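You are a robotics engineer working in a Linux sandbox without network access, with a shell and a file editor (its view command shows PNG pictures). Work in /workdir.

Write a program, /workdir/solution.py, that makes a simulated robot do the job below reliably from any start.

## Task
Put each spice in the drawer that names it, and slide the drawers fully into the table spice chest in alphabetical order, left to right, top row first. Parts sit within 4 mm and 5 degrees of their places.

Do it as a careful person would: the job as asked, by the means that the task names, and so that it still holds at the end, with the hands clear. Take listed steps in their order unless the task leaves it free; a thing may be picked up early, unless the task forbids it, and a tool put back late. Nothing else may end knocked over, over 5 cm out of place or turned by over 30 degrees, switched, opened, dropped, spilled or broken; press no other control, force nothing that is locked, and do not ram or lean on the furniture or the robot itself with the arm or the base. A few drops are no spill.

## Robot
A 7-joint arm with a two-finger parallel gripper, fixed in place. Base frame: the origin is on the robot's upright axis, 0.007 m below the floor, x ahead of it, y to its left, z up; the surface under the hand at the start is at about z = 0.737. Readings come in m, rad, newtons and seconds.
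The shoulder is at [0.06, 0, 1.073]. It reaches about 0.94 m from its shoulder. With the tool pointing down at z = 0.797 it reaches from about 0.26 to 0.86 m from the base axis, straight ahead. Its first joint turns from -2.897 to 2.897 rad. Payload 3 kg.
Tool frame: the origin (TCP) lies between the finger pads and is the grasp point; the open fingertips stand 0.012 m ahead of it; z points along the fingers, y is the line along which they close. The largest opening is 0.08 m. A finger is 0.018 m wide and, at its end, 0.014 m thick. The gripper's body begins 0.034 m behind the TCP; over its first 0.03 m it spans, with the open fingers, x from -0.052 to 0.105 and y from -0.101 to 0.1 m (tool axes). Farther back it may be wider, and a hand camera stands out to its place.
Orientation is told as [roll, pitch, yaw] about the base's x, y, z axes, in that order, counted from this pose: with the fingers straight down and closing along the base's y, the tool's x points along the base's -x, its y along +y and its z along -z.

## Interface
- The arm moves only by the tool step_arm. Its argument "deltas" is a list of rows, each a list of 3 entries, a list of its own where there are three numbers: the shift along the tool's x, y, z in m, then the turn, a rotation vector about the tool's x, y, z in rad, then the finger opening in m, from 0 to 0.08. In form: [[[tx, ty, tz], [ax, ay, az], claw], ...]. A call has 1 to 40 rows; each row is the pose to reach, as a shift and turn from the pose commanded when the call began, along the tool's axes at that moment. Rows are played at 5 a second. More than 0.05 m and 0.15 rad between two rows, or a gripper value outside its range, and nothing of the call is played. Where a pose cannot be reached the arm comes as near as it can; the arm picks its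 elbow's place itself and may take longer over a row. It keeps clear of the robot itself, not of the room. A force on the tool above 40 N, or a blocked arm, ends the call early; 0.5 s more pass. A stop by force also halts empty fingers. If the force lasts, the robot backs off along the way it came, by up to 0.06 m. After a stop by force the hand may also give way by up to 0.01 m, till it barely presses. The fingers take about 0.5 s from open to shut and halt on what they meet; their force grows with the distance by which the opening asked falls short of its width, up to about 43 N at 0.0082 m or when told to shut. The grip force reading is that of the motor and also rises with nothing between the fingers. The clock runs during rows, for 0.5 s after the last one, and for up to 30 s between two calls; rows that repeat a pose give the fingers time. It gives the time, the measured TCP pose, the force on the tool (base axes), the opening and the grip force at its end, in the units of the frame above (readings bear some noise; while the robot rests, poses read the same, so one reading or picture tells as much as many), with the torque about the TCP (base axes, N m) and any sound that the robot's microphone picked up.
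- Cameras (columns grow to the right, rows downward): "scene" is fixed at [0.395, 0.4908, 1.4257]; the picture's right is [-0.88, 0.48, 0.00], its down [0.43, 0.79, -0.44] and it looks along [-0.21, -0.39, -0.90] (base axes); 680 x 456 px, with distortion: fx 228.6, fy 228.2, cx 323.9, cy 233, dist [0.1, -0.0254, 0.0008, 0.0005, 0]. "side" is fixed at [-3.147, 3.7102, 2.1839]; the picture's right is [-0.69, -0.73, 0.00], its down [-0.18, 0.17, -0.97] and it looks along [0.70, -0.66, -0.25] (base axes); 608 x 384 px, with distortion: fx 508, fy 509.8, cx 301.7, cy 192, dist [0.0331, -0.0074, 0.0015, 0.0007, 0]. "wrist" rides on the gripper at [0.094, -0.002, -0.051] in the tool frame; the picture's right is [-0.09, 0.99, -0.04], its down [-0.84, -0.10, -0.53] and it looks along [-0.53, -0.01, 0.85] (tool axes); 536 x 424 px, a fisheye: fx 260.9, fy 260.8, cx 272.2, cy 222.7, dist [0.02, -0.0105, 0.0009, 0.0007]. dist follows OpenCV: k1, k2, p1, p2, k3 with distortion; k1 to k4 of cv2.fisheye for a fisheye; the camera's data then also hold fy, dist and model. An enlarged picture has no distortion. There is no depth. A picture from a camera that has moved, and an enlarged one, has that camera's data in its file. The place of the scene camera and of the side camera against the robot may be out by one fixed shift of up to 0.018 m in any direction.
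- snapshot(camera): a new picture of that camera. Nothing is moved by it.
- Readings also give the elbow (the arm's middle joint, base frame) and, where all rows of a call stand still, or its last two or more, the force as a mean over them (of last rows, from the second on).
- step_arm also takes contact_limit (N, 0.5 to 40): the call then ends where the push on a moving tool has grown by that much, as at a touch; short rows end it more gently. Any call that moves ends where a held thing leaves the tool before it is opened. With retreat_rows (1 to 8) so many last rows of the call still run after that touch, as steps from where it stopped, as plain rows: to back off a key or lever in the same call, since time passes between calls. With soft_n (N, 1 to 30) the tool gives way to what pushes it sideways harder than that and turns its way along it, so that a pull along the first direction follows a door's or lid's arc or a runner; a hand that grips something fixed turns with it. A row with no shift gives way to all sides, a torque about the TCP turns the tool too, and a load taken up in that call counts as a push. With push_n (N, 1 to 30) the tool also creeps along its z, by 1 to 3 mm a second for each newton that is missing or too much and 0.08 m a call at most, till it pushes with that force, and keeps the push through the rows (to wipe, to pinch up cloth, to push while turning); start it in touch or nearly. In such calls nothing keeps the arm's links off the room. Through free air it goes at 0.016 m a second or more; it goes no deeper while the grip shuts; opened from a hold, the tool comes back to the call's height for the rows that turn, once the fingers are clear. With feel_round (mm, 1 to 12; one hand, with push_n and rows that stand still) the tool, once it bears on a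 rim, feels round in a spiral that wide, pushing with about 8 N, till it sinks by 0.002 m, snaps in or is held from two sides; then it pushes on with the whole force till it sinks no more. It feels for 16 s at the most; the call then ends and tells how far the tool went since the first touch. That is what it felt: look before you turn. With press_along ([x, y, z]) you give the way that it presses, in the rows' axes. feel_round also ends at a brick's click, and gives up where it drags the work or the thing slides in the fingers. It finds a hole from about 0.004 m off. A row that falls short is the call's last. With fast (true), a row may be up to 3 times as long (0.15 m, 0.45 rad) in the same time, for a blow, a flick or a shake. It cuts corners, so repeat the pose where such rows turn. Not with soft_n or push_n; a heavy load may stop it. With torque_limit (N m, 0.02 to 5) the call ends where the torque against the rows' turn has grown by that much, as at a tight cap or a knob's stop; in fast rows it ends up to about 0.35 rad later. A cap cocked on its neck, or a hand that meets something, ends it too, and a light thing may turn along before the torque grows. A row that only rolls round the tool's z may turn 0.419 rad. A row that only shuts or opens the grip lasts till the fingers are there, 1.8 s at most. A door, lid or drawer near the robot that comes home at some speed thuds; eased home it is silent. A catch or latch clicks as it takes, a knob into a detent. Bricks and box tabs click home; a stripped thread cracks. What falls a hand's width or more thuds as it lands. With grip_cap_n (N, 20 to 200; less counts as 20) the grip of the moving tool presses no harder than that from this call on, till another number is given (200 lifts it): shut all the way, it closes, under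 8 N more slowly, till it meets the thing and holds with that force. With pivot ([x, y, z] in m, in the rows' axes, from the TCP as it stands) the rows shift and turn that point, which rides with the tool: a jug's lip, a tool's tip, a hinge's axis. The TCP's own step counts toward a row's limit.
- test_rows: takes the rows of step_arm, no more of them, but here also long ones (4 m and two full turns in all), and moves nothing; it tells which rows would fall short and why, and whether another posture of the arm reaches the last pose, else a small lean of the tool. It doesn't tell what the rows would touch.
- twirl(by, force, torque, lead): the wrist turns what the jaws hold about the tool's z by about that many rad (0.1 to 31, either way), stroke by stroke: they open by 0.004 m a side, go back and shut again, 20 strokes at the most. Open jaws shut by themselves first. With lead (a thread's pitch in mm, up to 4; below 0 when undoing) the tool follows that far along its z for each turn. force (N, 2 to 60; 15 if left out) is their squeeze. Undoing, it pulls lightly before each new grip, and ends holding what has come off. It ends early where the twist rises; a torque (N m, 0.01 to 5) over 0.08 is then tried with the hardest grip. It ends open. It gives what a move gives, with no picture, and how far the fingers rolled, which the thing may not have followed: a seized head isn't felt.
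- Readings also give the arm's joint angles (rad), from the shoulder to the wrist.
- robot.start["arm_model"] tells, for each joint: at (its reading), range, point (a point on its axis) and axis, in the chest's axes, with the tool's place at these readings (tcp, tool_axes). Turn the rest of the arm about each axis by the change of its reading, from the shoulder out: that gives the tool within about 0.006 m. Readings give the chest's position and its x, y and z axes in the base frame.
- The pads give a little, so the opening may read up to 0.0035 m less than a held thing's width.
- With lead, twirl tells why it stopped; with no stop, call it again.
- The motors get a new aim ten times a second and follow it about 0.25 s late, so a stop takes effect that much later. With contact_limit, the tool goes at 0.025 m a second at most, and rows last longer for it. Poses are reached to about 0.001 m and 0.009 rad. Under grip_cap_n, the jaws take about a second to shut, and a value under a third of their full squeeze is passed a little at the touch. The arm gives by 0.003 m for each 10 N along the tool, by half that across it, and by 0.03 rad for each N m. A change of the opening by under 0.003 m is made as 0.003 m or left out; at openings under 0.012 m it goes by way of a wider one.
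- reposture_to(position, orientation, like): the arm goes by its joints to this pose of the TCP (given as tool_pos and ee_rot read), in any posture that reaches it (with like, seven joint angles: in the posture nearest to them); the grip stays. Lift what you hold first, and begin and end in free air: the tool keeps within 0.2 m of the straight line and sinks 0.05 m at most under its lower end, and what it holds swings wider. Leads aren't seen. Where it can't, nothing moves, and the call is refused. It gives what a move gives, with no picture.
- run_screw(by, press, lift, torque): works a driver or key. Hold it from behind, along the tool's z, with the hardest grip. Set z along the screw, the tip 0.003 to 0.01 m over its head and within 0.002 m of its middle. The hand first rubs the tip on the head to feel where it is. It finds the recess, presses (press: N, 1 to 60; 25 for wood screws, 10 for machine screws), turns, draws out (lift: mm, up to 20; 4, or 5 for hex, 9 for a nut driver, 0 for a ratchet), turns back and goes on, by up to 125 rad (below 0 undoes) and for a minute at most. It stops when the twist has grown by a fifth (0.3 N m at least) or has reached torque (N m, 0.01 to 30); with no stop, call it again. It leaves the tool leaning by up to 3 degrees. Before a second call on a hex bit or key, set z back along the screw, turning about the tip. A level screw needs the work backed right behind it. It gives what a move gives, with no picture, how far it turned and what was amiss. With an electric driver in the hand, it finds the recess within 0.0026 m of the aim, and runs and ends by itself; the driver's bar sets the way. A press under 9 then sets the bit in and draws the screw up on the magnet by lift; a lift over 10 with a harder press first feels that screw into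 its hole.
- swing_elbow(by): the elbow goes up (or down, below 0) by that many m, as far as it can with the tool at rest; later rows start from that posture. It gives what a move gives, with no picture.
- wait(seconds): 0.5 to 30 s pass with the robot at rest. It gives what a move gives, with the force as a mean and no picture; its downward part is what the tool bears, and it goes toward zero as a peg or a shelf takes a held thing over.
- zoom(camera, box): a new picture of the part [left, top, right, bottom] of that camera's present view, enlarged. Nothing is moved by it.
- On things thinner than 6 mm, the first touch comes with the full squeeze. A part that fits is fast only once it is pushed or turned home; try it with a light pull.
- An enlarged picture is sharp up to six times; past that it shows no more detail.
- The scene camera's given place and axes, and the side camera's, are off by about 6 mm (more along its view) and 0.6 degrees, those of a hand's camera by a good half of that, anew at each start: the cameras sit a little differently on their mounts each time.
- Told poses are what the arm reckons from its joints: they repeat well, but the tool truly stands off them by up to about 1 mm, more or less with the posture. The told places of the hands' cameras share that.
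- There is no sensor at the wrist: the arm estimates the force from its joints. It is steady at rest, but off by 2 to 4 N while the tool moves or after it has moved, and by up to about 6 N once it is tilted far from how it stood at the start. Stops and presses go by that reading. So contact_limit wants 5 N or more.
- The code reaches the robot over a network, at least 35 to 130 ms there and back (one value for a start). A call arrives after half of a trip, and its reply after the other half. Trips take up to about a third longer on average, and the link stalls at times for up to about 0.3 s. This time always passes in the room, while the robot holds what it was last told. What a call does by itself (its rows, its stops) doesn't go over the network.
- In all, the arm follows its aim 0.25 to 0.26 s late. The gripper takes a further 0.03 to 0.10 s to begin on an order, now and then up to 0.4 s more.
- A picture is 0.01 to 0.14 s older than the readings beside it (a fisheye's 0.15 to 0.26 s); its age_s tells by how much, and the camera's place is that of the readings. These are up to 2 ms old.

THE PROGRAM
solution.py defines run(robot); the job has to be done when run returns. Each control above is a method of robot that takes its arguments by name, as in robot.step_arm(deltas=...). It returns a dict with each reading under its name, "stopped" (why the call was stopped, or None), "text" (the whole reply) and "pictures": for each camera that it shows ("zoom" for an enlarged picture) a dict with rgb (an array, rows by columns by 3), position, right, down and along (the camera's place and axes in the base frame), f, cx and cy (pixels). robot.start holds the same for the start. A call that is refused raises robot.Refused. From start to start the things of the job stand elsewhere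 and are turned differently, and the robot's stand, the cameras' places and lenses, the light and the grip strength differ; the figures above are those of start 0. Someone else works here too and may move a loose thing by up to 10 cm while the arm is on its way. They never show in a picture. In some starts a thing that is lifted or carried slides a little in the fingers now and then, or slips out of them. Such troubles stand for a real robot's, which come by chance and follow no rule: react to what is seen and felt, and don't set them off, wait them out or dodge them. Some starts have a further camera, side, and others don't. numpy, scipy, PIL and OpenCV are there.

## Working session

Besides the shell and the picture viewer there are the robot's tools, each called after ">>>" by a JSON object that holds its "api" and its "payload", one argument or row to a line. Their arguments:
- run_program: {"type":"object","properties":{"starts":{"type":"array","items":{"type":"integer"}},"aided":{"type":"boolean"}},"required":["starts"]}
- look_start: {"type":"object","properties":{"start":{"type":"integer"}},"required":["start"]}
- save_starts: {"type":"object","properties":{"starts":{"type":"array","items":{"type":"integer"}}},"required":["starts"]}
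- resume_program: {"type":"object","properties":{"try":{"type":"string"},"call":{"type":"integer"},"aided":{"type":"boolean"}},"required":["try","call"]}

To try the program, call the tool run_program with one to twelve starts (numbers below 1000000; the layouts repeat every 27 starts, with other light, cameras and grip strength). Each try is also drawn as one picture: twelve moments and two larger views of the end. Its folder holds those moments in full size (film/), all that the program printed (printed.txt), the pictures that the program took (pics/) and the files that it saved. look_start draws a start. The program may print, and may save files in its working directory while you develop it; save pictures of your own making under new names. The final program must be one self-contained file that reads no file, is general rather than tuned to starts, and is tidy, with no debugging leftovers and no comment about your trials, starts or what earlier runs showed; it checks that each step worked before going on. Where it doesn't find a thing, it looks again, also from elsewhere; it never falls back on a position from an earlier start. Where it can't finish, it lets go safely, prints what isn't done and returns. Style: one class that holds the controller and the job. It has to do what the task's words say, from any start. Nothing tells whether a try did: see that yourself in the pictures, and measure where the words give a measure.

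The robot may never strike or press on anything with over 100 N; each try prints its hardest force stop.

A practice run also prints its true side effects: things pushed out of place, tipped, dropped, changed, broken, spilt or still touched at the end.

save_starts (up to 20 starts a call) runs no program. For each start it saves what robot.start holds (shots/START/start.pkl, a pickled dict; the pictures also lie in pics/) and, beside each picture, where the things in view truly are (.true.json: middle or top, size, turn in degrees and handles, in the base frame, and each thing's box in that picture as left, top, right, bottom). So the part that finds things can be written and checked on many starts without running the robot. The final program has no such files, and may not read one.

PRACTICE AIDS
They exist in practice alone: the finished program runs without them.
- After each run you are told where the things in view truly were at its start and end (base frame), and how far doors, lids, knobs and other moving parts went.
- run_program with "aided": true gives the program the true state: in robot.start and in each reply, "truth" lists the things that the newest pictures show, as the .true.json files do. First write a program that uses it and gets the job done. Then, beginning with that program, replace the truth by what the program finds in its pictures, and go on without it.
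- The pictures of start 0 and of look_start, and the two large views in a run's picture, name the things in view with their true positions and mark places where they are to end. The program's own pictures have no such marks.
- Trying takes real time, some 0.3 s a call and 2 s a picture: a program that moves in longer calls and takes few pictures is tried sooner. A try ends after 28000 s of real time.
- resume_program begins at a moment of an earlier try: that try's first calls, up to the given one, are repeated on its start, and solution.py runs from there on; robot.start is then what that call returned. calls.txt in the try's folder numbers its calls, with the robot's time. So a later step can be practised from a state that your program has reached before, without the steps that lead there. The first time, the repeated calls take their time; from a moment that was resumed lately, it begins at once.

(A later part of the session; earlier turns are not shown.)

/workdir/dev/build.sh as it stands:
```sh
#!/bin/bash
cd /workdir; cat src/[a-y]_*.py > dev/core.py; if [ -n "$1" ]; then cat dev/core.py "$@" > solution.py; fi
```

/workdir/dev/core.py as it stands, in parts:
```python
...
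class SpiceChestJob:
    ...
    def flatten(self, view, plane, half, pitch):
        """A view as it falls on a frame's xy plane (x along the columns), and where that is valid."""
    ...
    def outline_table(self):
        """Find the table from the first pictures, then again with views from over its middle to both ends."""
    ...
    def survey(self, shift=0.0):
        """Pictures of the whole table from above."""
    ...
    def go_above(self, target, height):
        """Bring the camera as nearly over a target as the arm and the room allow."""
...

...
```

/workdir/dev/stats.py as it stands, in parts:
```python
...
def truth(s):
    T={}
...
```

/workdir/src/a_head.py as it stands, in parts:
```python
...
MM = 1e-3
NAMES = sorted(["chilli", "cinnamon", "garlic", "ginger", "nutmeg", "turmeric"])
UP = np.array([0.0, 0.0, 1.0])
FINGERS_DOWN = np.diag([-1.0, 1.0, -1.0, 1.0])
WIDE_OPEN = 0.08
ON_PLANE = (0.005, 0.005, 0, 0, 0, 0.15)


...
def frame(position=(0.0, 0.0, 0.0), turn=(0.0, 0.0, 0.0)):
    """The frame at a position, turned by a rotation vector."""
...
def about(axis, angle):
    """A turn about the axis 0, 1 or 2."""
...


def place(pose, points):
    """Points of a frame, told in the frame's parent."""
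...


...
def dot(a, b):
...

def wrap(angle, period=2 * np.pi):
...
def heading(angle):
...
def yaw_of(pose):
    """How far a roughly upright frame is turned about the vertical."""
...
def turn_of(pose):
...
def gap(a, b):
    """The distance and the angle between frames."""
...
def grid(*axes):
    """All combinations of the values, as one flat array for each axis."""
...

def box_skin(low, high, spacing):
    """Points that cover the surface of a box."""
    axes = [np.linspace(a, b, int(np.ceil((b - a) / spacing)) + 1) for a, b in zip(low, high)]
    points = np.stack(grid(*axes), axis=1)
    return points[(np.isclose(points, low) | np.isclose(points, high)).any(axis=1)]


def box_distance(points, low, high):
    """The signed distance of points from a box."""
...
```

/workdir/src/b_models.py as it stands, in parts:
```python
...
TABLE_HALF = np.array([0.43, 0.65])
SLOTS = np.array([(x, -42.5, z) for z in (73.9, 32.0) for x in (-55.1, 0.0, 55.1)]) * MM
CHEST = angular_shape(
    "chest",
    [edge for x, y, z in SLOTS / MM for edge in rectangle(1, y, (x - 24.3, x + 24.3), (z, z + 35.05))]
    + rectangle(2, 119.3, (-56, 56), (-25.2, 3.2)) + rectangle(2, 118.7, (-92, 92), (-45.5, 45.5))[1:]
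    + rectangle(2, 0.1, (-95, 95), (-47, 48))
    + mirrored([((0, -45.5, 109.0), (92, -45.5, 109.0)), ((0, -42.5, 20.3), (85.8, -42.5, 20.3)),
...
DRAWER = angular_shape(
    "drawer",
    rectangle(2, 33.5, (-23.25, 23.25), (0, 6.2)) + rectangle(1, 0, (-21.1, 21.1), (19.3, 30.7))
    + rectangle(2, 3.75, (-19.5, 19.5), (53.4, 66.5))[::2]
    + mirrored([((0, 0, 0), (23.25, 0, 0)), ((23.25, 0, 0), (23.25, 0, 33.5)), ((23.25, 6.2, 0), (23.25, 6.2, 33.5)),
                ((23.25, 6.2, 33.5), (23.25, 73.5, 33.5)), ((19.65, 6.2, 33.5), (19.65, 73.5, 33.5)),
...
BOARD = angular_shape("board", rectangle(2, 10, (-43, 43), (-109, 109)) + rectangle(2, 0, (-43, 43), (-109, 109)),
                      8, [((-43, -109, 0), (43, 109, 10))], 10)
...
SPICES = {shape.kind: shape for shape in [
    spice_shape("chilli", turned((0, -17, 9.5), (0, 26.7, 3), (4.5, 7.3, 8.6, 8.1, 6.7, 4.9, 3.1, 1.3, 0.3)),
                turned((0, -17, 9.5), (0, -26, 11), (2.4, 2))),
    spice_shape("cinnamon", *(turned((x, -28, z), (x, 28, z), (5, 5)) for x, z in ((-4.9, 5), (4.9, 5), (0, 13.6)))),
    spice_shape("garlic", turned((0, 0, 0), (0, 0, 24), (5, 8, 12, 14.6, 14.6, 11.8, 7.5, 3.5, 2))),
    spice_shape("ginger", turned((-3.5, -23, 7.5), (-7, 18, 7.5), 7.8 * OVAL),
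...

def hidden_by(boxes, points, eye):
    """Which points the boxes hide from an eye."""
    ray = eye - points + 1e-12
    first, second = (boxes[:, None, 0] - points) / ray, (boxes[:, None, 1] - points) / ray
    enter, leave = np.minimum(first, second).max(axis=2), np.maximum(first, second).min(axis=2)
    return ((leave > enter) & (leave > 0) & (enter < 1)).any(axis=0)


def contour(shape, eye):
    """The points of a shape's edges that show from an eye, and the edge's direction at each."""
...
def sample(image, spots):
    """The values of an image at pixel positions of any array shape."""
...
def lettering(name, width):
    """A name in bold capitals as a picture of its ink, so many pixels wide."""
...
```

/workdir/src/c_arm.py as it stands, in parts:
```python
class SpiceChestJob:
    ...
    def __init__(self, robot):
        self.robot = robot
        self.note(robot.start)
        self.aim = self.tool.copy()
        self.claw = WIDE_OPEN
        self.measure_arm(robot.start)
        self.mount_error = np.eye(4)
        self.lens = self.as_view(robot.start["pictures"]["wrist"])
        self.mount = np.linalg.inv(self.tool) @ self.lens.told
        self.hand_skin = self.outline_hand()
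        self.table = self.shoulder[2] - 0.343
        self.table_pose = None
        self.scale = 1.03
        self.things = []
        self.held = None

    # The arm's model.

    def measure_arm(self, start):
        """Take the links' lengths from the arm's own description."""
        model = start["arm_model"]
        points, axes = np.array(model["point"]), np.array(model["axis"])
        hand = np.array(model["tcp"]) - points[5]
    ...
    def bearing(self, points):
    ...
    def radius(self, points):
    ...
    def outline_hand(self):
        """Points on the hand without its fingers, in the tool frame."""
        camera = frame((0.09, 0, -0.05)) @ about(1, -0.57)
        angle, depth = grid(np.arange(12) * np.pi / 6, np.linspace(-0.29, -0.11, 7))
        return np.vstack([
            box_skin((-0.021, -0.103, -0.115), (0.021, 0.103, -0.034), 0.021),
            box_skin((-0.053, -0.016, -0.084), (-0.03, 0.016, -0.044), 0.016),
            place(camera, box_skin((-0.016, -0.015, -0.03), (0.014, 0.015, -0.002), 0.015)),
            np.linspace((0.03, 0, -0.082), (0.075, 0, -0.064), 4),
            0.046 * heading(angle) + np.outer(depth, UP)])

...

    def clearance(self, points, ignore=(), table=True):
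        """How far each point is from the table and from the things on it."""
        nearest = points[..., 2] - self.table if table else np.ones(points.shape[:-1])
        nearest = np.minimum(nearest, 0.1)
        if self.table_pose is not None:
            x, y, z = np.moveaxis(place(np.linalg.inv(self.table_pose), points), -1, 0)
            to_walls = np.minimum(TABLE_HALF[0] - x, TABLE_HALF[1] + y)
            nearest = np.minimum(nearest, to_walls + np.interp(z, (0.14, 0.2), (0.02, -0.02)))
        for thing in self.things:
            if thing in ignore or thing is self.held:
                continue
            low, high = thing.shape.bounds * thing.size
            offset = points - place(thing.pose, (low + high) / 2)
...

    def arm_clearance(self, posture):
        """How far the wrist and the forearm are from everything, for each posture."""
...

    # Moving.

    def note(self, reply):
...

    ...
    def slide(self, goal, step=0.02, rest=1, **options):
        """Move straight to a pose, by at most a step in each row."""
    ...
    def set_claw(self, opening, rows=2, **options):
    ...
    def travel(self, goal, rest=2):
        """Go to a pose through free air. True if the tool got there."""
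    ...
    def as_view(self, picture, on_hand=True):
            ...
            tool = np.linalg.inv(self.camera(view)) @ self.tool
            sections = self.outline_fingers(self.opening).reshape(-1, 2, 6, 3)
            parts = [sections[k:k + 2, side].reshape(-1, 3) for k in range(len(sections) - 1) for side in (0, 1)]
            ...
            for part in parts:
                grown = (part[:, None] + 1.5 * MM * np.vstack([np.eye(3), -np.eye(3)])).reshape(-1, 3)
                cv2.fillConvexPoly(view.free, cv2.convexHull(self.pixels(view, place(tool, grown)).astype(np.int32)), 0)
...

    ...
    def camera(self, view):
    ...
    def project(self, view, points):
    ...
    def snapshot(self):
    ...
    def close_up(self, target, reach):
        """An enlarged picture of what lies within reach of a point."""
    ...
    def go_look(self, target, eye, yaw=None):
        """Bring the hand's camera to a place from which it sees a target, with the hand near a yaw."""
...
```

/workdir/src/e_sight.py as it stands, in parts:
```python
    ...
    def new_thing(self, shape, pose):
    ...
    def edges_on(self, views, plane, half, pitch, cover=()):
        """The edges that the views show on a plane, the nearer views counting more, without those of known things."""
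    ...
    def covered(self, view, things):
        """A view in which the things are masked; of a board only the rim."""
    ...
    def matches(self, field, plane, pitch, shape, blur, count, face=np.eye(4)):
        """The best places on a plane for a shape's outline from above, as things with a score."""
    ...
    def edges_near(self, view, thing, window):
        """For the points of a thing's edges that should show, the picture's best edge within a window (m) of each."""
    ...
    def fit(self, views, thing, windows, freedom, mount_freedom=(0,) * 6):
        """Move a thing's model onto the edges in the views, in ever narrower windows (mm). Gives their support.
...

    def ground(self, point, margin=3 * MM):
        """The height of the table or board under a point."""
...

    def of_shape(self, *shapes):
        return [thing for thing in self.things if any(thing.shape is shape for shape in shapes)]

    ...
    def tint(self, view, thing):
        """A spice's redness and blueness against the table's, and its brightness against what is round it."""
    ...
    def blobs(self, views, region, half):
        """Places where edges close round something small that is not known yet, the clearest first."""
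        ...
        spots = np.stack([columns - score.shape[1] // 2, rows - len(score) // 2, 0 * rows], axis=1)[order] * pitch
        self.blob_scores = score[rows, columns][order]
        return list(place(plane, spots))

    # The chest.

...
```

View /workdir/view/a.png

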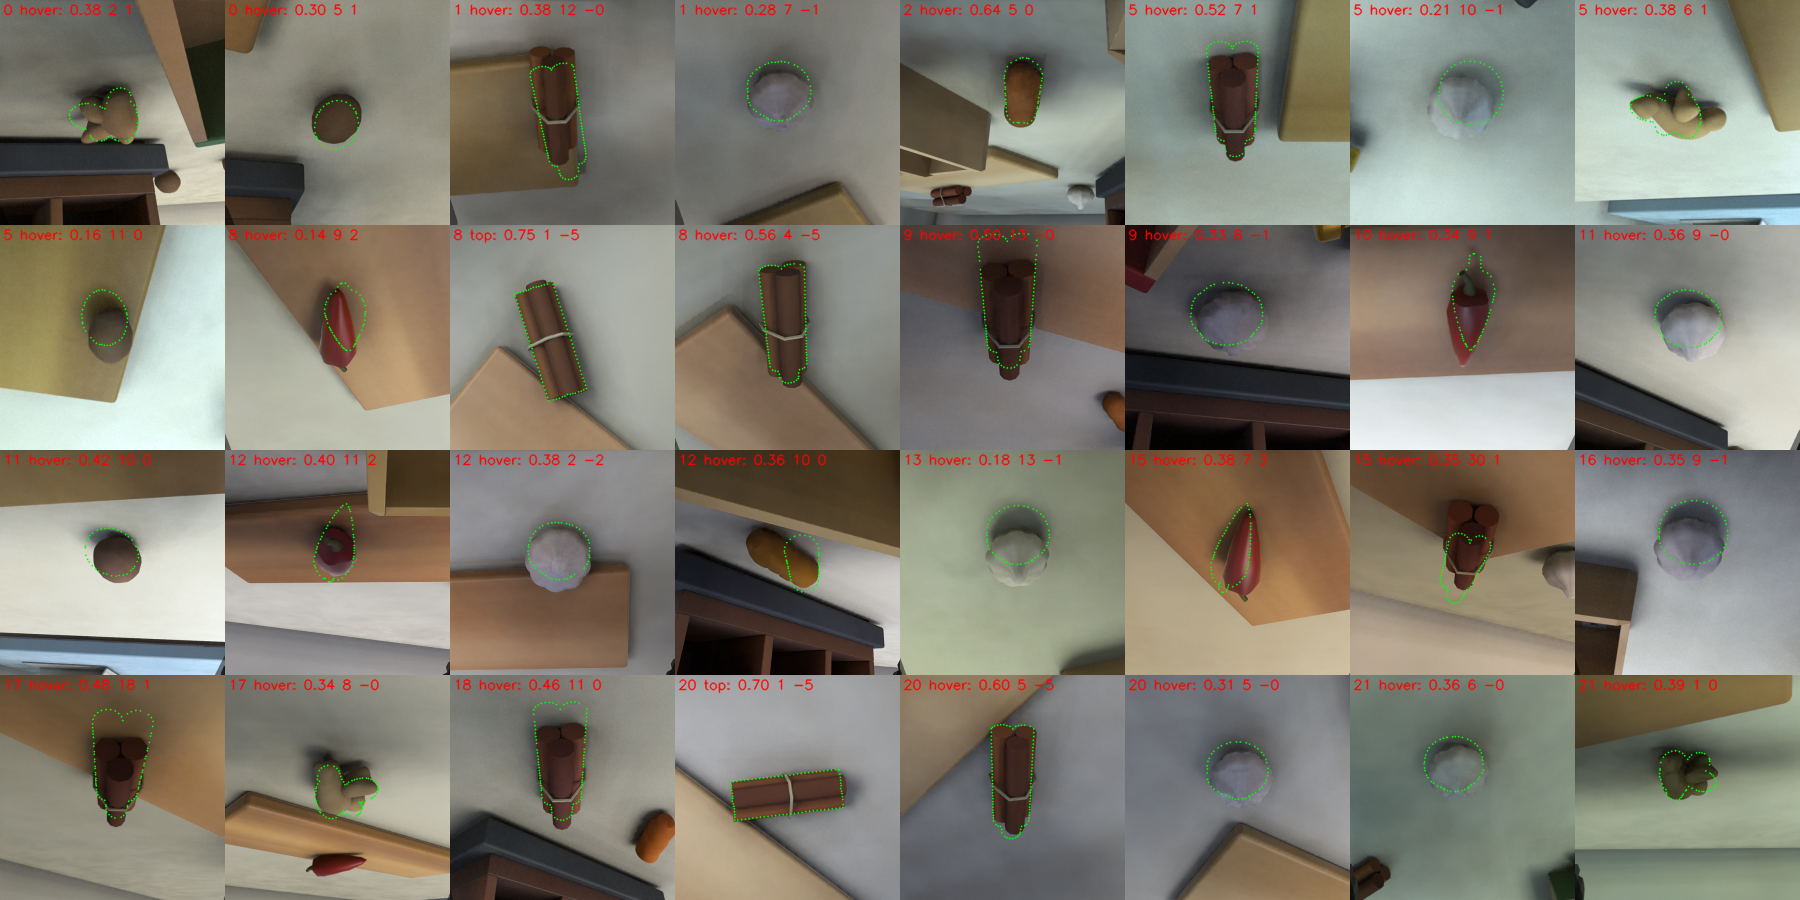

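```bash
cd /workdir && python3 - <<'E'
p='/workdir/src/a_head.py'; s=open(p).read()
s=s.replace('''def box_skin(low, high, spacing):
    """Points that cover the surface of a box."""
    axes = [np.linspace(a, b, int(np.ceil((b - a) / spacing)) + 1) for a, b in zip(low, high)]
    points = np.stack(grid(*axes), axis=1)
    return points[(np.isclose(points, low) | np.isclose(points, high)).any(axis=1)]
''','''def raised(poses, height):
    return frame(np.multiply.outer(height, UP)) @ poses


def box_skin(low, high, spacing, sides=1):
    """Points that cover the faces of a box; with 2 sides its edges, with 3 its corners."""
    axes = [np.linspace(a, b, int(np.ceil((b - a) / spacing)) + 1) for a, b in zip(low, high)]
    points = np.stack(grid(*axes), axis=1)
    return points[(np.isclose(points, low) | np.isclose(points, high)).sum(axis=1) >= sides]


def barrier(distance, least, fade):
    """A cost that is infinite under a least distance and fades beyond it."""
    return np.where(distance < least, np.inf, 1.5 * np.exp(-np.maximum(distance - least, 0) / fade))
''')
s=s.replace("ON_PLANE = (0.005, 0.005, 0, 0, 0, 0.15)\n",'''HOVER = 0.06

# How far a thing may be off in a fit: its shift (m) and its turn (rad), along its own axes.
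ON_PLANE = (0.005, 0.005, 0, 0, 0, 0.15)
ANY_WAY = (0.005, 0.005, 0.005, 0.15, 0.15, 0.15)


class Setback(Exception):
    """A step did not work."""
''')
open(p,'w').write(s)

p='/workdir/src/b_models.py'; s=open(p).read()
s=s.replace('''

def hidden_by''','''# Redness and blueness against the table, and brightness against the ground, as logarithms.
TINTS = {"chilli": (0.83, 0.12, -0.53), "cinnamon": (0.39, -0.14, -0.82), "garlic": (0.0, 0.07, 0.06),
         "ginger": (0.14, -0.22, -0.3), "nutmeg": (0.21, -0.14, -0.75), "turmeric": (0.42, -0.67, -0.6)}
CAVITY = np.array([(-19.65, 6.2, 3.75), (19.65, 75.4, 33.5)]) * MM
KNOB_TIP = np.array([0, -15.2, 13]) * MM


def hidden_by''',1)
open(p,'w').write(s)

p='/workdir/src/c_arm.py'; s=open(p).read()
a=s.index("        return np.vstack([\n            box_skin((-0.021"); b=s.index("    def clearance")
s=s[:a]+'''        body = (-0.021, -0.103, -0.115), (0.021, 0.103, -0.034)
        return np.vstack([
            box_skin(*body, 0.03), box_skin(*body, 0.009, 2),
            box_skin((-0.053, -0.016, -0.084), (-0.03, 0.016, -0.044), 0.008, 2),
            place(camera, box_skin((-0.016, -0.015, -0.03), (0.014, 0.015, -0.002), 0.008, 2)),
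            np.linspace((0.03, 0, -0.082), (0.075, 0, -0.064), 4),
            0.046 * heading(angle) + np.outer(depth, UP)])

    @staticmethod
    def outline_fingers(opening):
        """Points on both fingers at an opening, or at each of several, in the tool frame."""
        sections = [(12, 6, 0, 14.5), (9, 9, 0, 14.5), (1, 9, 0, 14.5), (-6, 9, 0, 14.5),
                    (-15, 10, 12, 21), (-24, 10.5, 12, 27), (-33, 10.5, 12, 27)]
        points = np.array([(x * MM, side * y * MM, z * MM, side)
                           for z, half, inner, outer in sections for side in (-1, 1)
                           for x in (-half, 0, half) for y in np.linspace(inner, outer, 3)])
        return points[:, :3] + np.multiply.outer(opening, np.outer(points[:, 3], (0, 0.5, 0)))

'''+s[b:]
s=s.replace("reshape(-1, 2, 6, 3)","reshape(-1, 2, 9, 3)").replace("1.5 * MM * np.vstack","2 * MM * np.vstack")
s=s.replace('''    # Moving.
''','''    def effort(self, poses, opening, touching=(), ignore=()):
        """How awkward each tool pose is: infinite if out of reach or too near anything.

        The fingers alone may meet the things in touching; those in ignore don't count at all.
        """
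        posture = self.posture(poses)
        cost = posture.strain + barrier(self.arm_clearance(posture), 0.012, 0.015)
        fine = np.isfinite(cost)
        fingers = place(poses[fine], self.outline_fingers(np.broadcast_to(opening, len(poses))[fine]))
        cost[fine] += barrier(self.clearance(fingers, [*touching, *ignore], table=False).min(axis=1), 2.5 * MM, 2 * MM)
        fine = np.isfinite(cost)
        cost[fine] += barrier(self.clearance(place(poses[fine], self.hand_skin), ignore).min(axis=1), 5 * MM, 6 * MM)
        for failed in self.failed:
            distance, angle = gap(failed, poses)
            cost += 3 * np.exp(-(distance / 0.1) ** 2 - (angle / 0.35) ** 2)
        return cost

    # Moving.
''')
s=s.replace("        self.held = None\n","        self.held = None\n        self.chest = None\n        self.white = np.zeros(3)\n        self.failed = []\n        self.front_colours = {}\n        self.filled = set()\n        self.shelved = set()\n")
open(p,'w').write(s)

p='/workdir/src/e_sight.py'; s=open(p).read()
a=s.index("    def ground("); b=s.index("    def of_shape")
s=s[:a]+'''    def ground(self, points, margin=3 * MM):
        """The height of the table or board under each point."""
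        heights = np.full(points.shape[:-1], self.table)
        for board in self.of_shape(BOARD):
            low, high = BOARD.bounds * board.size
            beyond = box_distance(place(np.linalg.inv(board.pose), points)[..., :2], low[:2], high[:2])
            heights = np.where(beyond < margin, self.table + high[2], heights)
        return heights

'''+s[b:]
s=s.replace("        self.blob_scores = score[rows, columns][order]\n","")
s=s[:s.index("    # The chest.")]
open(p,'w').write(s)
E
cat > src/f_find.py <<'E'
    # Finding the things.

    def look_round(self):
        """Find the table, the chest, the boards, the drawers and the spices."""
        self.outline_table()
        for shift in (0.0, 0.04, -0.04):
            views = self.survey(shift)
            if self.find_chest(views):
                break
        else:
            raise Setback("the chest is nowhere to be seen")
        tops = [self.flatten(view, self.table_pose, TABLE_HALF - 0.1, 0.02) for view in views]
        self.white = np.log(np.median(np.vstack([image[valid] for image, valid in tops]), axis=0) + 8.0)
        self.note_drawers(views, self.table_pose, TABLE_HALF - 0.02)
        self.note_boards(views)
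        self.search(views, self.table_pose, TABLE_HALF - 0.02)

    def find_chest(self, views):
        """Find the chest. Seen from all sides it gives the table's height, the scale and the camera's mount."""
        found = []
        for lift in (-0.012, 0.0, 0.012):
            plane = raised(self.table_pose, CHEST.level * self.scale + lift)
            field = self.edges_on(views, plane, TABLE_HALF - 0.05, 4 * MM)
            found += self.matches(field, plane, 4 * MM, CHEST, 5 * MM, 1)
        best = max(found, key=lambda thing: thing.score)
        freedom = (0.02, 0.02, 0.02, 0, 0, 0.2, 0.04)
        chest = max((self.new_thing(CHEST, best.pose @ about(2, turn)) for turn in (0, np.pi)),
                    key=lambda thing: self.fit(views, thing, (12, 9, 7, 5, 4, 3, 3), freedom))
        self.things = [chest]
        middle, inward, views = self.middle(chest), yaw_of(chest.pose) + np.pi / 2, list(views)
        looks = [(inward, rise, self.bearing(middle) + yaw) for rise, yaw in ((1.45, 2.9), (1.2, 1.45), (1.45, 0), (1.2, -1.4))]
        looks += [(inward + side, rise, inward + side) for side, rise in ((-0.6, 0.6), (0, 0.4), (0.6, 0.6))]
        for direction, rise, yaw in looks:
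            if self.go_look(middle, middle + 0.26 * (UP * np.sin(rise) - heading(direction) * np.cos(rise)), yaw):
                views.append(self.close_up(middle, 0.13))
        windows = (14, 12, 10, 8, 7, 6, 5, 4, 3, 2, 1.5, 1, 1)
        if self.fit(views, chest, windows, freedom, (0.004,) * 3 + (0.008,) * 3) < 0.55:
            self.mount_error = np.eye(4)
            return False
        self.chest, self.scale = chest, chest.size[0]
        self.table = self.table_pose[2, 3] = chest.pose[2, 3]
        return True

    def is_vacant(self, thing):
        """Whether a thing would stand beside the known ones, not in them."""
        low, high = thing.shape.bounds * thing.size
        core = place(thing.pose, np.linspace((0, low[1] + 0.02, 5 * MM), (0, high[1] - 0.02, 5 * MM), 9))
        return all(box_distance(place(np.linalg.inv(other.pose), core), *other.shape.bounds * other.size).min() > 0
                   for other in self.of_shape(CHEST, DRAWER, thing.shape))

    def note_boards(self, views):
        plane = raised(self.table_pose, BOARD.level)
        field = self.edges_on(views, plane, TABLE_HALF - 0.02, 3 * MM, self.things)
        found = self.matches(field, plane, 3 * MM, BOARD, 4 * MM, 5)
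        for board in found:
            board.pose[2, 3], board.size = self.table, np.ones(3)
            board.score += self.fit(views, board, (12, 9, 6, 4, 3, 2, 1.5), (0.01, 0.01, 0, 0, 0, 0.1, 0, 0.06, 0.06))
        for board in sorted(found, key=lambda thing: -thing.score):
            if board.score > (0.8 if len(self.of_shape(BOARD)) < 2 else 1.2) and self.is_vacant(board):
                self.things.append(board)

    def note_drawers(self, views, region, half):
        """Add the drawers that the views show and that are not known yet, as yet without their names."""
        missing = len(NAMES) - len(self.of_shape(DRAWER))
        if missing > 0:
            for drawer in self.spot(DRAWER, views, region, half, missing + 1, 1.5 * MM, self.of_shape(CHEST, DRAWER)):
                if drawer.score > 0.36 and self.is_vacant(drawer):
                    self.things.append(drawer)

    def search(self, views, region, half):
        """Take a close look at whatever is new in the views of a region, till nothing is missing."""
        self.note_drawers(views, region, half)
        for drawer in sorted(self.of_shape(DRAWER), key=lambda thing: self.bearing(self.middle(thing))):
            if drawer.name is None and not self.name_drawer(drawer):
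                self.things.remove(drawer)
        for blob in self.blobs(views, region, half)[:2 * len(self.missing_spices()) + 4]:
            if self.missing_spices() and self.clearance(blob[None], self.of_shape(BOARD), table=False)[0] > 2 * MM:
                self.name_spice(blob)

    def known(self, shape, name):
        return next((thing for thing in self.of_shape(shape) if thing.name == name), None)

    def missing_spices(self):
        return [name for name in NAMES if name not in self.filled and not self.known(SPICES[name], name)]

    def look_down(self, target, reach):
        if not self.go_above(target, 0.24):
            raise Setback("the camera can't get over the place")
        return self.close_up(target, reach)

    def name_drawer(self, drawer):
        """Read the label on a drawer's floor. Where a spice covers it, know the drawer again by its front's colour."""
        view = self.look_down(self.middle(drawer), 0.075)
        if self.fit([view], drawer, (4, 3, 2, 1.5, 1, 1), ON_PLANE) < 0.65:
            return False
        label = drawer.pose @ frame(np.array([0, 60, 3.75]) * MM * self.scale) @ about(0, np.pi)
        image, _ = self.flatten(view, label, np.array([22, 9]) * MM * self.scale, 0.2 * MM * self.scale)
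        tone = cv2.GaussianBlur(np.log(image.mean(axis=2) + 12.0), (0, 0), 1)
        ink = cv2.morphologyEx(tone, cv2.MORPH_BLACKHAT, np.ones((15, 15), np.uint8))
        likeness = {name: cv2.matchTemplate(ink, lettering(name, 169), cv2.TM_CCOEFF_NORMED).max() for name in NAMES}
        front = place(drawer.pose, np.linspace((-20, 3, 33.5), (20, 3, 33.5), 21) * MM * self.scale)
        colour = np.log(np.median(sample(view.rgb, self.project(view, front)), axis=0) + 8.0)
        name = max(likeness, key=likeness.get)
        if likeness[name] < 0.6:
            if not self.front_colours:
                return False
            name = min(self.front_colours, key=lambda other: np.std(self.front_colours[other] - colour))
        self.front_colours.setdefault(name, colour)
        self.forget(self.known(DRAWER, name))
        drawer.name = name
        return True

    def forget(self, thing):
        self.things = [other for other in self.things if other is not thing]

    def best_spice(self, view, names, spot, half):
        """Of the named spices, the one that fits a close picture best by its outline and its colour."""
        found = []
        around = spot + 0.025 * heading(np.arange(8) * np.pi / 4)
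        for name, height in product(names, np.unique(self.ground(around))):
            for spice in self.spot(SPICES[name], [view], frame((*spot[:2], height)), half, cover=self.things):
                off_colour = (self.tint(view, spice) - TINTS[name]) / ((0.1, 0.1, 0.3) + 0.15 * np.abs(TINTS[name]))
                spice.score -= 0.04 * max(dot(off_colour, off_colour) - 2.0, 0.0)
                spice.score -= 0.15 * (self.ground(self.middle(spice)) != height)
                spice.name = name
                found.append(spice)
        return max(found, key=lambda thing: thing.score)

    def name_spice(self, blob):
        """Look at a blob, and keep it if it is a spice."""
        spice = self.best_spice(self.look_down(blob, 0.07), NAMES, blob, 0.06)
        rival = self.known(spice.shape, spice.name)
        if spice.score > (rival.score if rival else 0.42):
            self.forget(rival)
            self.things.append(spice)

    def check_neighbours(self):
        """Find anew the loose drawers below the camera that no longer stand where they did."""
        view = self.snapshot()
        for drawer in self.loose_drawers():
            offset = self.middle(drawer) - view.told[:3, 3]
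            edges = self.edges_near(view, drawer, 2.5 * MM)
            if np.hypot(*offset[:2]) < 0.22 and edges and edges.share > 0.7 and edges.support.mean() < 0.42:
                self.find(DRAWER, drawer.name)
                return False
        return True

    def loose_drawers(self):
        return [thing for thing in self.of_shape(DRAWER) if thing.name not in self.shelved and thing is not self.held]

    def find(self, shape, name):
        """A fresh close look at a drawer or spice. If it is gone, look round its place, then over the whole table."""
        thing = self.known(shape, name)
        last = self.middle(thing) if thing else None
        for shift in (None, 0.03, -0.03, None):
            thing = self.known(shape, name)
            if thing:
                view = self.look_down(self.middle(thing), 0.075 if shape is DRAWER else 0.055)
                if self.confirm(thing, view):
                    return thing, view
                self.forget(thing)
            if shift is not None:
                self.search(self.survey(shift), self.table_pose, TABLE_HALF - 0.02)
            elif last is not None:
                sideways = 0.06 * heading(self.bearing(last) + np.pi / 2)
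                views = [self.snapshot() for side in (-1, 1) if self.go_above(last + side * sideways, 0.3)]
                self.search(views, frame((*last[:2], self.table)), 0.17)
                last = None
        raise Setback(f"the {name} {'drawer ' * (shape is DRAWER)}is nowhere to be seen")

    def confirm(self, thing, view):
        """Measure a thing anew in a close picture from above. False if it isn't there."""
        if thing.shape is DRAWER:
            return self.fit([view], thing, (4, 3, 2, 1.5, 1, 1), ON_PLANE) > 0.65
        self.forget(thing)
        seen = self.best_spice(view, [thing.name], self.middle(thing), 0.05)
        thing.pose, thing.score = seen.pose, seen.score
        self.things.append(thing)
        return thing.score > 0.42

E
cat > src/g_plan.py <<'E'
    # Choosing grips. A grip has the tool's pose, the opening before it, the thing's width in it,
    # the thing's pose in the hand and a cost.

    def usable(self, poses, openings, widths, in_hand, costs, touching=()):
        """The grips that the hand can come down to, the cheapest first."""
        costs = costs.copy()
        for height, weight in ((0.0, 1.0), (0.02, 1e-3), (0.04, 1e-3), (HOVER, 0.3)):
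            fine = np.isfinite(costs)
            if fine.any():
                costs[fine] += weight * self.effort(raised(poses[fine], height), openings[fine], touching)
        return [SimpleNamespace(pose=poses[k], opening=openings[k], width=widths[k], in_hand=in_hand[k], cost=costs[k])
                for k in np.argsort(costs) if np.isfinite(costs[k])]

    def spice_grips(self, spice):
        """Grips across a spice, askew (it then turns to the fingers) or by its ends."""
        breadth, length, _ = np.ptp(spice.shape.bounds, axis=0)
        rim = contour(spice.shape, spice.pose[2, :3])[0] * spice.size
        body = spice.shape.parts[0] * spice.size
        core = place(spice.pose, np.average(body, axis=0, weights=(body[:, 0] - body[:, 0].mean()) ** 2))
        spin, tilt, roll, shift, spare = grid(np.arange(24) * np.pi / 12, np.arange(-5, 6) * 0.16, (0, -0.13, 0.13),
                                              (0, -1, 1), (0.024, 0.01))
        skew = wrap(spin - np.pi / 2, np.pi)
        costs = 1.2 * tilt ** 2 + 5 * abs(roll) + 0.5 * abs(shift) + 0.6 * (spare < 0.02)
        shift = shift * 3.5 * MM
        if length > 1.5 * breadth:
            by_ends = abs(skew) > 1.5
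            costs += np.where(by_ends, 3.0, np.where(abs(skew) < 0.8, 2.5 * abs(skew), np.inf))
            skew, shift = np.where(by_ends, 0.0, skew), np.where(by_ends, shift, 2 * shift)
        else:
            costs += 2 * (length / breadth - 1) * abs(np.sin(skew))
            skew = 0.0 * skew
        lengthwise = np.arctan2(-spice.pose[0, 1], spice.pose[1, 1])
        upright = frame(core) @ about(2, lengthwise + spin) @ frame(np.outer(shift, (1, 0, 0)))
        x, y, _ = np.moveaxis(place(np.linalg.inv(upright) @ spice.pose, rim), -1, 0)
        between = abs(x) < 0.013 + 0.012 * abs(tilt)[:, None]
        left, right = np.where(between, y, -1).max(axis=1), np.where(between, y, 1).min(axis=1)
        widths = left - right
        openings = np.minimum(widths + spare, WIDE_OPEN)
        poses = upright @ frame(np.outer(left + right, (0, 0.5, 0))) @ about(0, roll) @ about(1, tilt) @ FINGERS_DOWN
        tips = place(poses, np.hstack([self.outline_fingers(opening)[:, :36] for opening in (openings, widths)]))
        lift = np.maximum((self.ground(tips) + 1.8 * MM - tips[..., 2]).max(axis=1), 3 * MM)
        costs += np.where(lift > 11 * MM, np.inf, (lift / 0.008) ** 2)
        poses = raised(poses, lift)
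        in_hand = np.linalg.inv(poses) @ frame(core) @ about(2, skew) @ frame(-core) @ spice.pose
        return self.usable(poses, openings, widths, in_hand, costs, [spice, *self.of_shape(BOARD)])

    def drawer_grips(self, drawer, by_front=False):
        """Grips across a drawer's front end or, unless only those will do, anywhere across it or on one wall."""
        holds = [(0, 10, 22, 1, 46.5, 0.3)]
        if not by_front:
            holds += [(0, y, 22, 1, 46.5, 0.01 * abs(y - 30)) for y in (30, 48, 63)]
            holds += [(0, 77.2, 30, 0, 3.7, 1.5), (0, 3.1, 35, 0, 6.2, 2.0)]
            holds += [(x, y, 32, 1, 3.6, 1.8) for x in (-21.45, 21.45) for y in (25, 57)]
        index, flip, tilt, spare = grid(np.arange(len(holds)), (0, np.pi), np.arange(-8, 9) * 0.1, (0.022, 0.011))
        holds = np.array(holds)[index]
        local = (frame(holds[:, :3] * MM * self.scale) @ about(2, holds[:, 3] * np.pi / 2 + flip)
                 @ about(1, tilt) @ FINGERS_DOWN)
        widths = holds[:, 4] * MM * self.scale
        costs = holds[:, 5] + 0.8 * tilt ** 2 + 0.4 * (spare < 0.02)
        return self.usable(drawer.pose @ local, widths + spare, widths, np.linalg.inv(local), costs)

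    def release_over(self, drawer, spice, grip):
        """The tool's pose for letting a spice go as low in a drawer as the fingers allow, and its cost."""
        breadth, length, height = np.ptp(spice.shape.bounds, axis=0) * spice.size
        if length > 1.5 * breadth:
            spin, tilt, roll = grid(np.add.outer((0, np.pi), (0, -0.16, 0.16)).ravel(), (0, -0.25, 0.25), (0, -0.2, 0.2))
            costs = 5 * abs(wrap(spin, np.pi)) + 3 * abs(tilt) + 3 * abs(roll)
        else:
            spin, tilt, roll = grid(np.arange(16) * np.pi / 8, np.arange(-2, 3) * 0.25, (0.0,))
            costs = 1.5 * abs(tilt)
        middle = place(grip.in_hand, spice.shape.bounds.mean(axis=0) * spice.size)
        lying = grip.pose @ grip.in_hand
        along = lying[:2, 1] if length > 1.5 * breadth else grip.pose[:2, 1]
        attitude = about(2, np.arctan2(along[0], along[1])) @ frame(turn=turn_of(grip.pose))
        lowest = np.r_[CAVITY.mean(axis=0)[:2], CAVITY[0, 2]] * self.scale + (height / 2 + 3 * MM) * UP
        poses = drawer.pose @ frame(lowest) @ about(2, spin) @ attitude @ about(1, tilt) @ about(0, roll) @ frame(-middle)
        drops = np.arange(0, 50, 2) * MM
        fingers = np.vstack(self.outline_fingers(np.array([grip.width - 4 * MM, grip.width + 8 * MM])))
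        room = self.clearance(place(raised(poses, drops[:, None]), fingers), [spice], table=False).min(axis=-1)
        drop = drops[np.minimum.accumulate(room[::-1] > 3 * MM)[::-1].argmax(axis=0)]
        poses = raised(poses, drop)
        costs += 50 * drop + self.effort(poses, grip.width + 8 * MM, [drawer], [spice])
        costs += 0.3 * self.effort(raised(poses, 0.07 - drop), grip.width + 8 * MM, ignore=[spice])
        costs[room[-1] <= 3 * MM] = np.inf
        best = costs.argmin()
        return SimpleNamespace(pose=poses[best], above=raised(poses[best], 0.07 - drop[best]), cost=costs[best])

    def slot(self, name, out=0.0):
        """The pose of a drawer in its slot, with its front so far out of the chest."""
        spot = SLOTS[NAMES.index(name)] * self.scale + 0.7 * MM * UP
        return self.chest.pose @ frame(spot - np.multiply.outer(out, (0, 1, 0)))

    def entry(self, drawer, grip):
        """How far a drawer in a grip stays out of its slot when the hand can go no farther, and the cost of that."""
        outs = np.array([97, 80, 65, 50, 45, 40, 35, 30]) * MM * self.scale
        costs = self.effort(self.slot(drawer.name, outs) @ np.linalg.inv(grip.in_hand), grip.width + 8 * MM, ignore=[drawer])
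        costs = np.maximum.accumulate(costs) + np.where(outs > 51 * MM * self.scale, np.inf, 50 * (outs - outs[-1]))
        body = place(self.slot(drawer.name, outs[:3]), box_skin(*DRAWER.bounds * self.scale, 0.01))
        if self.clearance(body, [thing for thing in self.things if thing is drawer or thing not in self.loose_drawers()],
                          table=False).min() < 8 * MM:
            costs[:] = np.inf
        return SimpleNamespace(out=outs[costs.argmin()], cost=costs.min())

    def push(self, drawer, out):
        """The best pose of the shut fingers at a drawer's knob, in the drawer's frame, and its cost."""
        spin, tilt = grid(np.add.outer((0, np.pi), np.arange(-2, 3) * 0.12).ravel(), np.arange(2, 10) * 0.1)
        attitudes = about(0, tilt) @ about(2, np.pi / 2 + spin) @ FINGERS_DOWN
        tips = place(attitudes, [(x * MM, 0, z * MM) for x, z in ((-9, 9), (-6, 12), (6, 12), (9, 9))])
        lead = tips[np.arange(len(tips)), tips[..., 1].argmax(axis=1)]
        poses = frame(KNOB_TIP * self.scale - 1.5 * MM * UP - lead) @ attitudes
        costs = np.max([self.effort(self.slot(drawer.name, distance) @ poses, 0.0, ignore=[drawer])
                        for distance in np.linspace(-MM, out + 0.015, 5)], axis=0)
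        costs += 2 * abs(wrap(spin, np.pi)) + abs(tilt - 0.5) + 0.5 * gap(self.aim, self.slot(drawer.name) @ poses)[1]
        return SimpleNamespace(pose=poses[costs.argmin()], cost=costs.min())

    @staticmethod
    def cheapest(grips, sequel):
        """The grip that costs least together with its sequel, or None. Grips much like a tried one are passed over."""
        best, least, tried = None, np.inf, []
        for grip in grips:
            if grip.cost + 0.5 > least or len(tried) > 40:
                break
            if tried:
                distance, angle = gap(grip.pose, np.array(tried))
                if ((distance < 0.015) & (angle < 0.05)).any():
                    continue
            tried.append(grip.pose)
            grip.sequel = sequel(grip)
            if grip.cost + grip.sequel.cost < least:
                best, least = grip, grip.cost + grip.sequel.cost
        return best

    def free_spots(self, thing):
        """Poses on the table where a thing is easy to work with and out of the way, and their costs."""
        x, y = grid(*(np.arange(0.07 - half, half - 0.07, 0.025) for half in TABLE_HALF))
        spots = place(self.table_pose, np.stack([x, y, 0 * x], axis=1))
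        others = [other for other in self.things if other is not thing]
        room = np.min([box_distance(place(np.linalg.inv(other.pose), spots + 5 * MM * UP), *other.shape.bounds * other.size)
                       - 0.06 * (other.shape is CHEST) for other in others], axis=0)
        lane = box_distance(place(np.linalg.inv(self.chest.pose), spots), (-0.1, -0.24, -1), (0.1, 0, 1))
        costs = (2 * barrier(room, 0.06, 0.03) + barrier(lane, 0.05, 0.02) + ((self.radius(spots) - 0.53) / 0.13) ** 4
                 + 4 * np.linalg.norm(spots - self.middle(thing), axis=1))
        index, turn = grid(np.argsort(costs)[:8], np.arange(-3, 4) * 0.45)
        middle = thing.shape.bounds.mean(axis=0) * thing.size * (1, 1, 0)
        poses = frame(spots[index]) @ about(2, self.bearing(spots[index]) - np.pi / 2 + turn) @ frame(-middle)
        return poses, costs[index] + 0.3 * turn ** 2

    def parking(self, thing):
        """A function that gives, for a grip, the best pose of the tool for setting a thing down, and its cost."""
        spots, costs = self.free_spots(thing)
        if thing.shape is DRAWER:
            next_grip = frame(np.array([0, 10, 22]) * MM) @ about(0, 0.45) @ about(2, np.pi / 2) @ FINGERS_DOWN
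            costs = costs + np.minimum(self.effort(spots @ next_grip, 0.07, ignore=[thing]), 6.0)

        def sequel(grip):
            lying = grip.pose @ grip.in_hand
            attitude = about(2, np.arctan2(lying[0, 1], lying[1, 1])) @ frame(turn=turn_of(lying))
            if thing.shape is DRAWER:
                attitude = np.eye(4)
            else:
                attitude = raised(attitude, -place(attitude, np.vstack(thing.shape.parts) * thing.size)[:, 2].min())
            poses = spots @ attitude @ np.linalg.inv(grip.in_hand)
            total = costs + self.effort(poses, grip.opening, ignore=[thing])
            total += 0.3 * self.effort(raised(poses, HOVER), grip.opening, ignore=[thing])
            return SimpleNamespace(pose=poses[total.argmin()], cost=total.min())
        return sequel

E
cat > src/h_job.py <<'E'
    # Handling.

    def go(self, goal):
        """Travel to a pose, with the load if there is one."""
        arrived = self.travel(goal)
        self.check_load()
        if not arrived:
            self.failed.append(goal)
            raise Setback("the arm did not get there")

    def check_load(self):
        """Follow the load, and raise a setback if it has left the fingers."""
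        if self.held:
            self.held.pose = self.tool @ self.held.in_hand
            if self.opening < 0.5 * self.held.width or "left" in (self.reply["stopped"] or ""):
                lost, self.held = self.held, None
                lost.pose = frame((*lost.pose[:2, 3], self.table)) @ about(2, yaw_of(lost.pose))
                raise Setback("it slipped out of the fingers")

    def come_over(self, thing, grip, top_view):
        """Hover over a grip and look again. The grip follows if the thing lies a little otherwise than thought."""
        self.claw = grip.opening
        self.go(raised(grip.pose, HOVER))
        view = self.close_up(self.middle(thing), 0.07 if thing.shape is DRAWER else 0.05)
        before = thing.pose
        if thing.shape is DRAWER:
            score = self.fit([view], thing, (3, 2, 1.5, 1, 1), ON_PLANE) - 0.15
        else:
            ray = self.middle(thing) - self.camera(top_view)[:3, 3]
            grounds = self.ground(self.middle(thing) + 0.03 * heading(np.arange(8) * np.pi / 4))
            fits = []
            for height in np.unique(np.linspace(grounds.min(), grounds.max(), 3)) - self.ground(self.middle(thing)):
                thing.pose = frame(ray * height / ray[2]) @ before
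                self.fit([top_view, view], thing, (3, 2, 1.5, 1, 1), ANY_WAY)
                fits.append((self.fit([view], thing, (1.5,), (1e-4,)), thing.pose))
            score, thing.pose = max(fits, key=lambda fit: fit[0])
        self.log("hover", thing, score)
        if score < 0.38:
            thing.pose = before
            raise Setback("it is not where it was")

    def pick(self, thing, grip):
        """From above, go down to a grip, shut the fingers and lift."""
        self.claw = grip.opening
        distance, angle = gap(self.aim, raised(grip.pose, HOVER))
        if distance > 0.012 or angle > 0.1:
            self.go(raised(grip.pose, HOVER))
        self.slide(raised(grip.pose, 0.04), step=0.01, rest=0)
        if not self.slide(grip.pose, step=0.005, contact_limit=8):
            if gap(self.tool, grip.pose)[0] > 4 * MM:
                self.failed.append(grip.pose)
                raise Setback("the fingers did not get down")
            self.slide(raised(self.aim, MM))
        self.set_claw(0.0, rows=3, grip_cap_n=40 if thing.shape is DRAWER else 20)
        self.log("grip", thing, (self.opening, grip.width))
        slack = 4 * MM if thing.shape is DRAWER else 0.7 * grip.width
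        if not max(grip.width - slack, 0.5 * MM) < self.opening < grip.width + 4 * MM:
            self.failed.append(grip.pose)
            self.set_claw(grip.opening)
            raise Setback("the fingers did not take it")
        thing.in_hand, thing.width, self.held = grip.in_hand, self.opening, thing
        self.slide(raised(self.aim, 0.025), step=0.007)
        self.check_load()

    def let_go(self, spare):
        self.check_load()
        self.set_claw(self.opening + spare, rows=3)
        self.held = None

    def set_down(self, pose):
        """Set the load on the table with the tool at a pose, and lift the hand off it."""
        self.go(raised(pose, 0.025))
        self.slide(raised(pose, 0.5 * MM), step=0.004, contact_limit=6)
        self.let_go(0.014)
        self.slide(raised(self.aim, HOVER))

    def move_aside(self, shape, name):
        """Carry a thing to a place where it is easier to work with."""
        thing, view = self.find(shape, name)
        grips = self.drawer_grips if shape is DRAWER else self.spice_grips
        grip = self.cheapest(grips(thing), self.parking(thing))
        if grip is None:
            raise Setback("there is no way to take hold of it")
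        self.log("aside", thing, grip)
        self.come_over(thing, grip, view)
        if shape is DRAWER:
            grip.pose = thing.pose @ np.linalg.inv(grip.in_hand)
        self.pick(thing, grip)
        self.set_down(grip.sequel.pose)

    def fill(self, name):
        """One go at putting a spice into its drawer."""
        drawer = self.known(DRAWER, name) or self.find(DRAWER, name)[0]
        spice, view = self.find(SPICES[name], name)
        if not self.check_neighbours():
            return
        grips = self.spice_grips(spice)
        grip = self.cheapest(grips, lambda grip: self.release_over(drawer, spice, grip))
        if grip is None:
            return self.move_aside(DRAWER, name)
        self.log("fill", spice, grip)
        self.come_over(spice, grip, view)
        near = [other for other in self.spice_grips(spice) if gap(other.pose, grip.pose)[1] < 0.2]
        grip = self.cheapest(near, lambda grip: self.release_over(drawer, spice, grip))
        if grip is None:
            raise Setback("it lies otherwise than it seemed")
        self.pick(spice, grip)
        grip.width = self.opening
        release = self.release_over(drawer, spice, grip)
        self.go(release.above)
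        score = self.fit([self.covered(self.close_up(self.middle(drawer), 0.07), [spice])], drawer, (3, 2, 1.5, 1, 1), ON_PLANE)
        self.log("over", drawer, score)
        if score < 0.5:
            drawer, _ = self.find(DRAWER, name)
            self.go(self.release_over(drawer, spice, grip).above)
        release = self.release_over(drawer, spice, grip)
        self.slide(release.above)
        self.slide(release.pose, step=0.005, contact_limit=6)
        self.let_go(8 * MM)
        self.slide(release.above)
        self.forget(spice)
        self.filled.add(name)
        drawer, view = self.find(DRAWER, name)
        self.log("filled", drawer, view)

    def shelve(self, name):
        """One go at sliding a drawer into its slot."""
        drawer, view = self.find(DRAWER, name)
        if not self.check_neighbours():
            return
        grip = self.cheapest(self.drawer_grips(drawer, by_front=True), lambda grip: self.entry(drawer, grip))
        if grip is None:
            return self.move_aside(DRAWER, name)
        self.log("shelve", drawer, grip)
        self.come_over(drawer, grip, view)
        grip.pose = drawer.pose @ np.linalg.inv(grip.in_hand)
        self.pick(drawer, grip)
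        start = 97 * MM * self.scale
        self.go(self.slot(name, start) @ np.linalg.inv(drawer.in_hand))
        views = [self.close_up(self.middle(drawer), 0.06), self.close_up(self.slot(name)[:3, 3] + 0.015 * UP, 0.1), self.snapshot()]
        self.log("pre", drawer, views)
        score = self.fit(views, drawer, (4, 3, 2, 1.5, 1, 0.7), (MM, 3 * MM, 3 * MM, 0.08, 0.01, 0.01))
        self.log("in hand", drawer, score)
        drawer.in_hand = np.linalg.inv(self.tool) @ drawer.pose
        score = self.fit(views, self.chest, (3, 2, 1.5, 1, 0.7), (2 * MM, 2 * MM, 0.5 * MM, 0, 0, 0.01))
        self.log("chest", self.chest, score)
        hand = np.linalg.inv(drawer.in_hand)
        self.slide(self.slot(name, 84 * MM * self.scale) @ hand, step=0.005)
        ok = self.slide(self.slot(name, grip.sequel.out) @ hand, step=0.004, contact_limit=8)
        self.let_go(8 * MM)
        self.log("in", drawer, ok)
        self.shelved.add(name)
        self.slide(self.slot(name, grip.sequel.out + 0.05) @ hand, step=0.012)
        push = self.push(drawer, grip.sequel.out)
        self.set_claw(0.0, grip_cap_n=20)
        self.go(self.slot(name, grip.sequel.out + 0.012) @ push.pose)
        self.log("push", drawer, [self.snapshot()])
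        ok = self.slide(self.slot(name, -3 * MM) @ push.pose, step=0.003, contact_limit=10)
        drawer.pose = self.slot(name)
        self.log("home", drawer, (ok, (np.linalg.inv(drawer.pose) @ self.tool @ np.linalg.inv(push.pose))[1, 3]))
        self.slide(self.slot(name, 0.04) @ push.pose)
        self.log("after", drawer, [self.snapshot()])
        self.log("chest", self.chest, 0)

    def recover(self):
        """Get the hand clear after a setback."""
        self.slide(raised(self.aim, 0.05))

    def run(self):
        self.look_round()
        for step, done in ((self.fill, self.filled), (self.shelve, self.shelved)):
            for name in NAMES:
                for _ in range(4):
                    if name not in done:
                        try:
                            step(name)
                        except Setback as setback:
                            print(f"{name}: {setback}")
                            self.recover()
E
cat > dev/trace.py <<'E'


import pickle, time as _t
np.set_printoptions(suppress=True,linewidth=200,precision=3)
FULL=dict(chilli='dried chilli',cinnamon='cinnamon bundle',garlic='small garlic bulb',ginger='ginger root',nutmeg='large nutmeg',turmeric='turmeric finger')
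class Spy:
    def __init__(s,rb): s.rb=rb; s.start=rb.start; s.Refused=rb.Refused; s.truth={}; s.n=0; s.out=open('log.txt','w'); s.see(rb.start)
    def see(s,r):
        for x in r.get('truth') or []: s.truth[x['name']]=dict(x,n=s.n)
    def __getattr__(s,k):
        def f(**a):
            r=getattr(s.rb,k)(**a); s.n+=1; s.see(r)
            if r['stopped'] or 'short' in r['text'] or 'sound' in r['text']: s.p('  !',k,r['stopped'],[l[:150] for l in r['text'].split('\n') if 'short' in l or 'sound' in l],np.round(r['contact_force'],1),np.round(r['joint angles'],2))
            return r
        return f
    def p(s,*a): print(s.n,*a,file=s.out,flush=True)
def enc(v):
    d={k:x for k,x in vars(v).items() if k not in('slopes','inner')}; d['rgb']=cv2.imencode('.png',v.rgb)[1]; d['free']=cv2.imencode('.png',v.free)[1]; return d
class Dev(SpiceChestJob):
    kept=[]; lastview=None
    def as_view(s,*a,**k):
        s.lastview=v=super().as_view(*a,**k); v.n=s.robot.n; return v
    def log(s,tag,thing,x=None):
        k=thing.shape.kind; t=s.robot.truth.get('table spice chest' if k=='chest' else f'{thing.name} spice drawer' if k=='drawer' else FULL.get(k)); e=''
        if t: e=f"err{((s.middle(thing)-t['centre'])@thing.pose[:3,:3]*1000).round(1)} yaw{np.degrees(wrap(yaw_of(thing.pose)-np.radians(t['yaw']))):.1f} tilt{np.degrees(np.arccos(min(1,thing.pose[2,2]))):.1f}/{t['tilt']} age{s.robot.n-t['n']}"
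        V=[x] if hasattr(x,'rgb') else x if isinstance(x,list) else [s.lastview]
        s.kept.append(dict(tag=tag,name=thing.name,kind=k,n=s.robot.n,views=[enc(v) for v in V],truth=dict(s.robot.truth),tool=s.tool,things=[(t.shape.kind,t.name,t.pose,t.size) for t in s.things],state={k:getattr(s,k) for k in('scale','table','table_pose','mount_error','white')}))
        if hasattr(x,'rgb') or isinstance(x,list): x=''
        elif hasattr(x,'in_hand'): x=f"cost{x.cost:.1f}+{x.sequel.cost:.1f} lean{np.arccos(-x.pose[2,2]):.2f} q7 {s.posture(x.pose[None]).roll[0]:.1f} r{s.radius(x.pose[:3,3]):.2f} w{x.width*1000:.0f} out{getattr(x.sequel,'out',0)*1000:.0f}"
        elif x is not None and not isinstance(x,str): x=np.round(x,4)
        s.robot.p(tag,thing.name,k*(k=='drawer'),x,e)
    def recover(s,*a):
        import sys; s.robot.p('SETBACK',sys.exc_info()[1]); return super().recover(*a)
def run(robot):
    j=Dev(Spy(robot))
    try: j.run()
    finally:
        pickle.dump(dict(kept=j.kept,start=dict(robot.start)),open('data.pkl','wb')); print('cpu',round(_t.process_time()))
E
dev/build.sh dev/trace.py; python3 -c "import solution"
```

```text
(no output)
```

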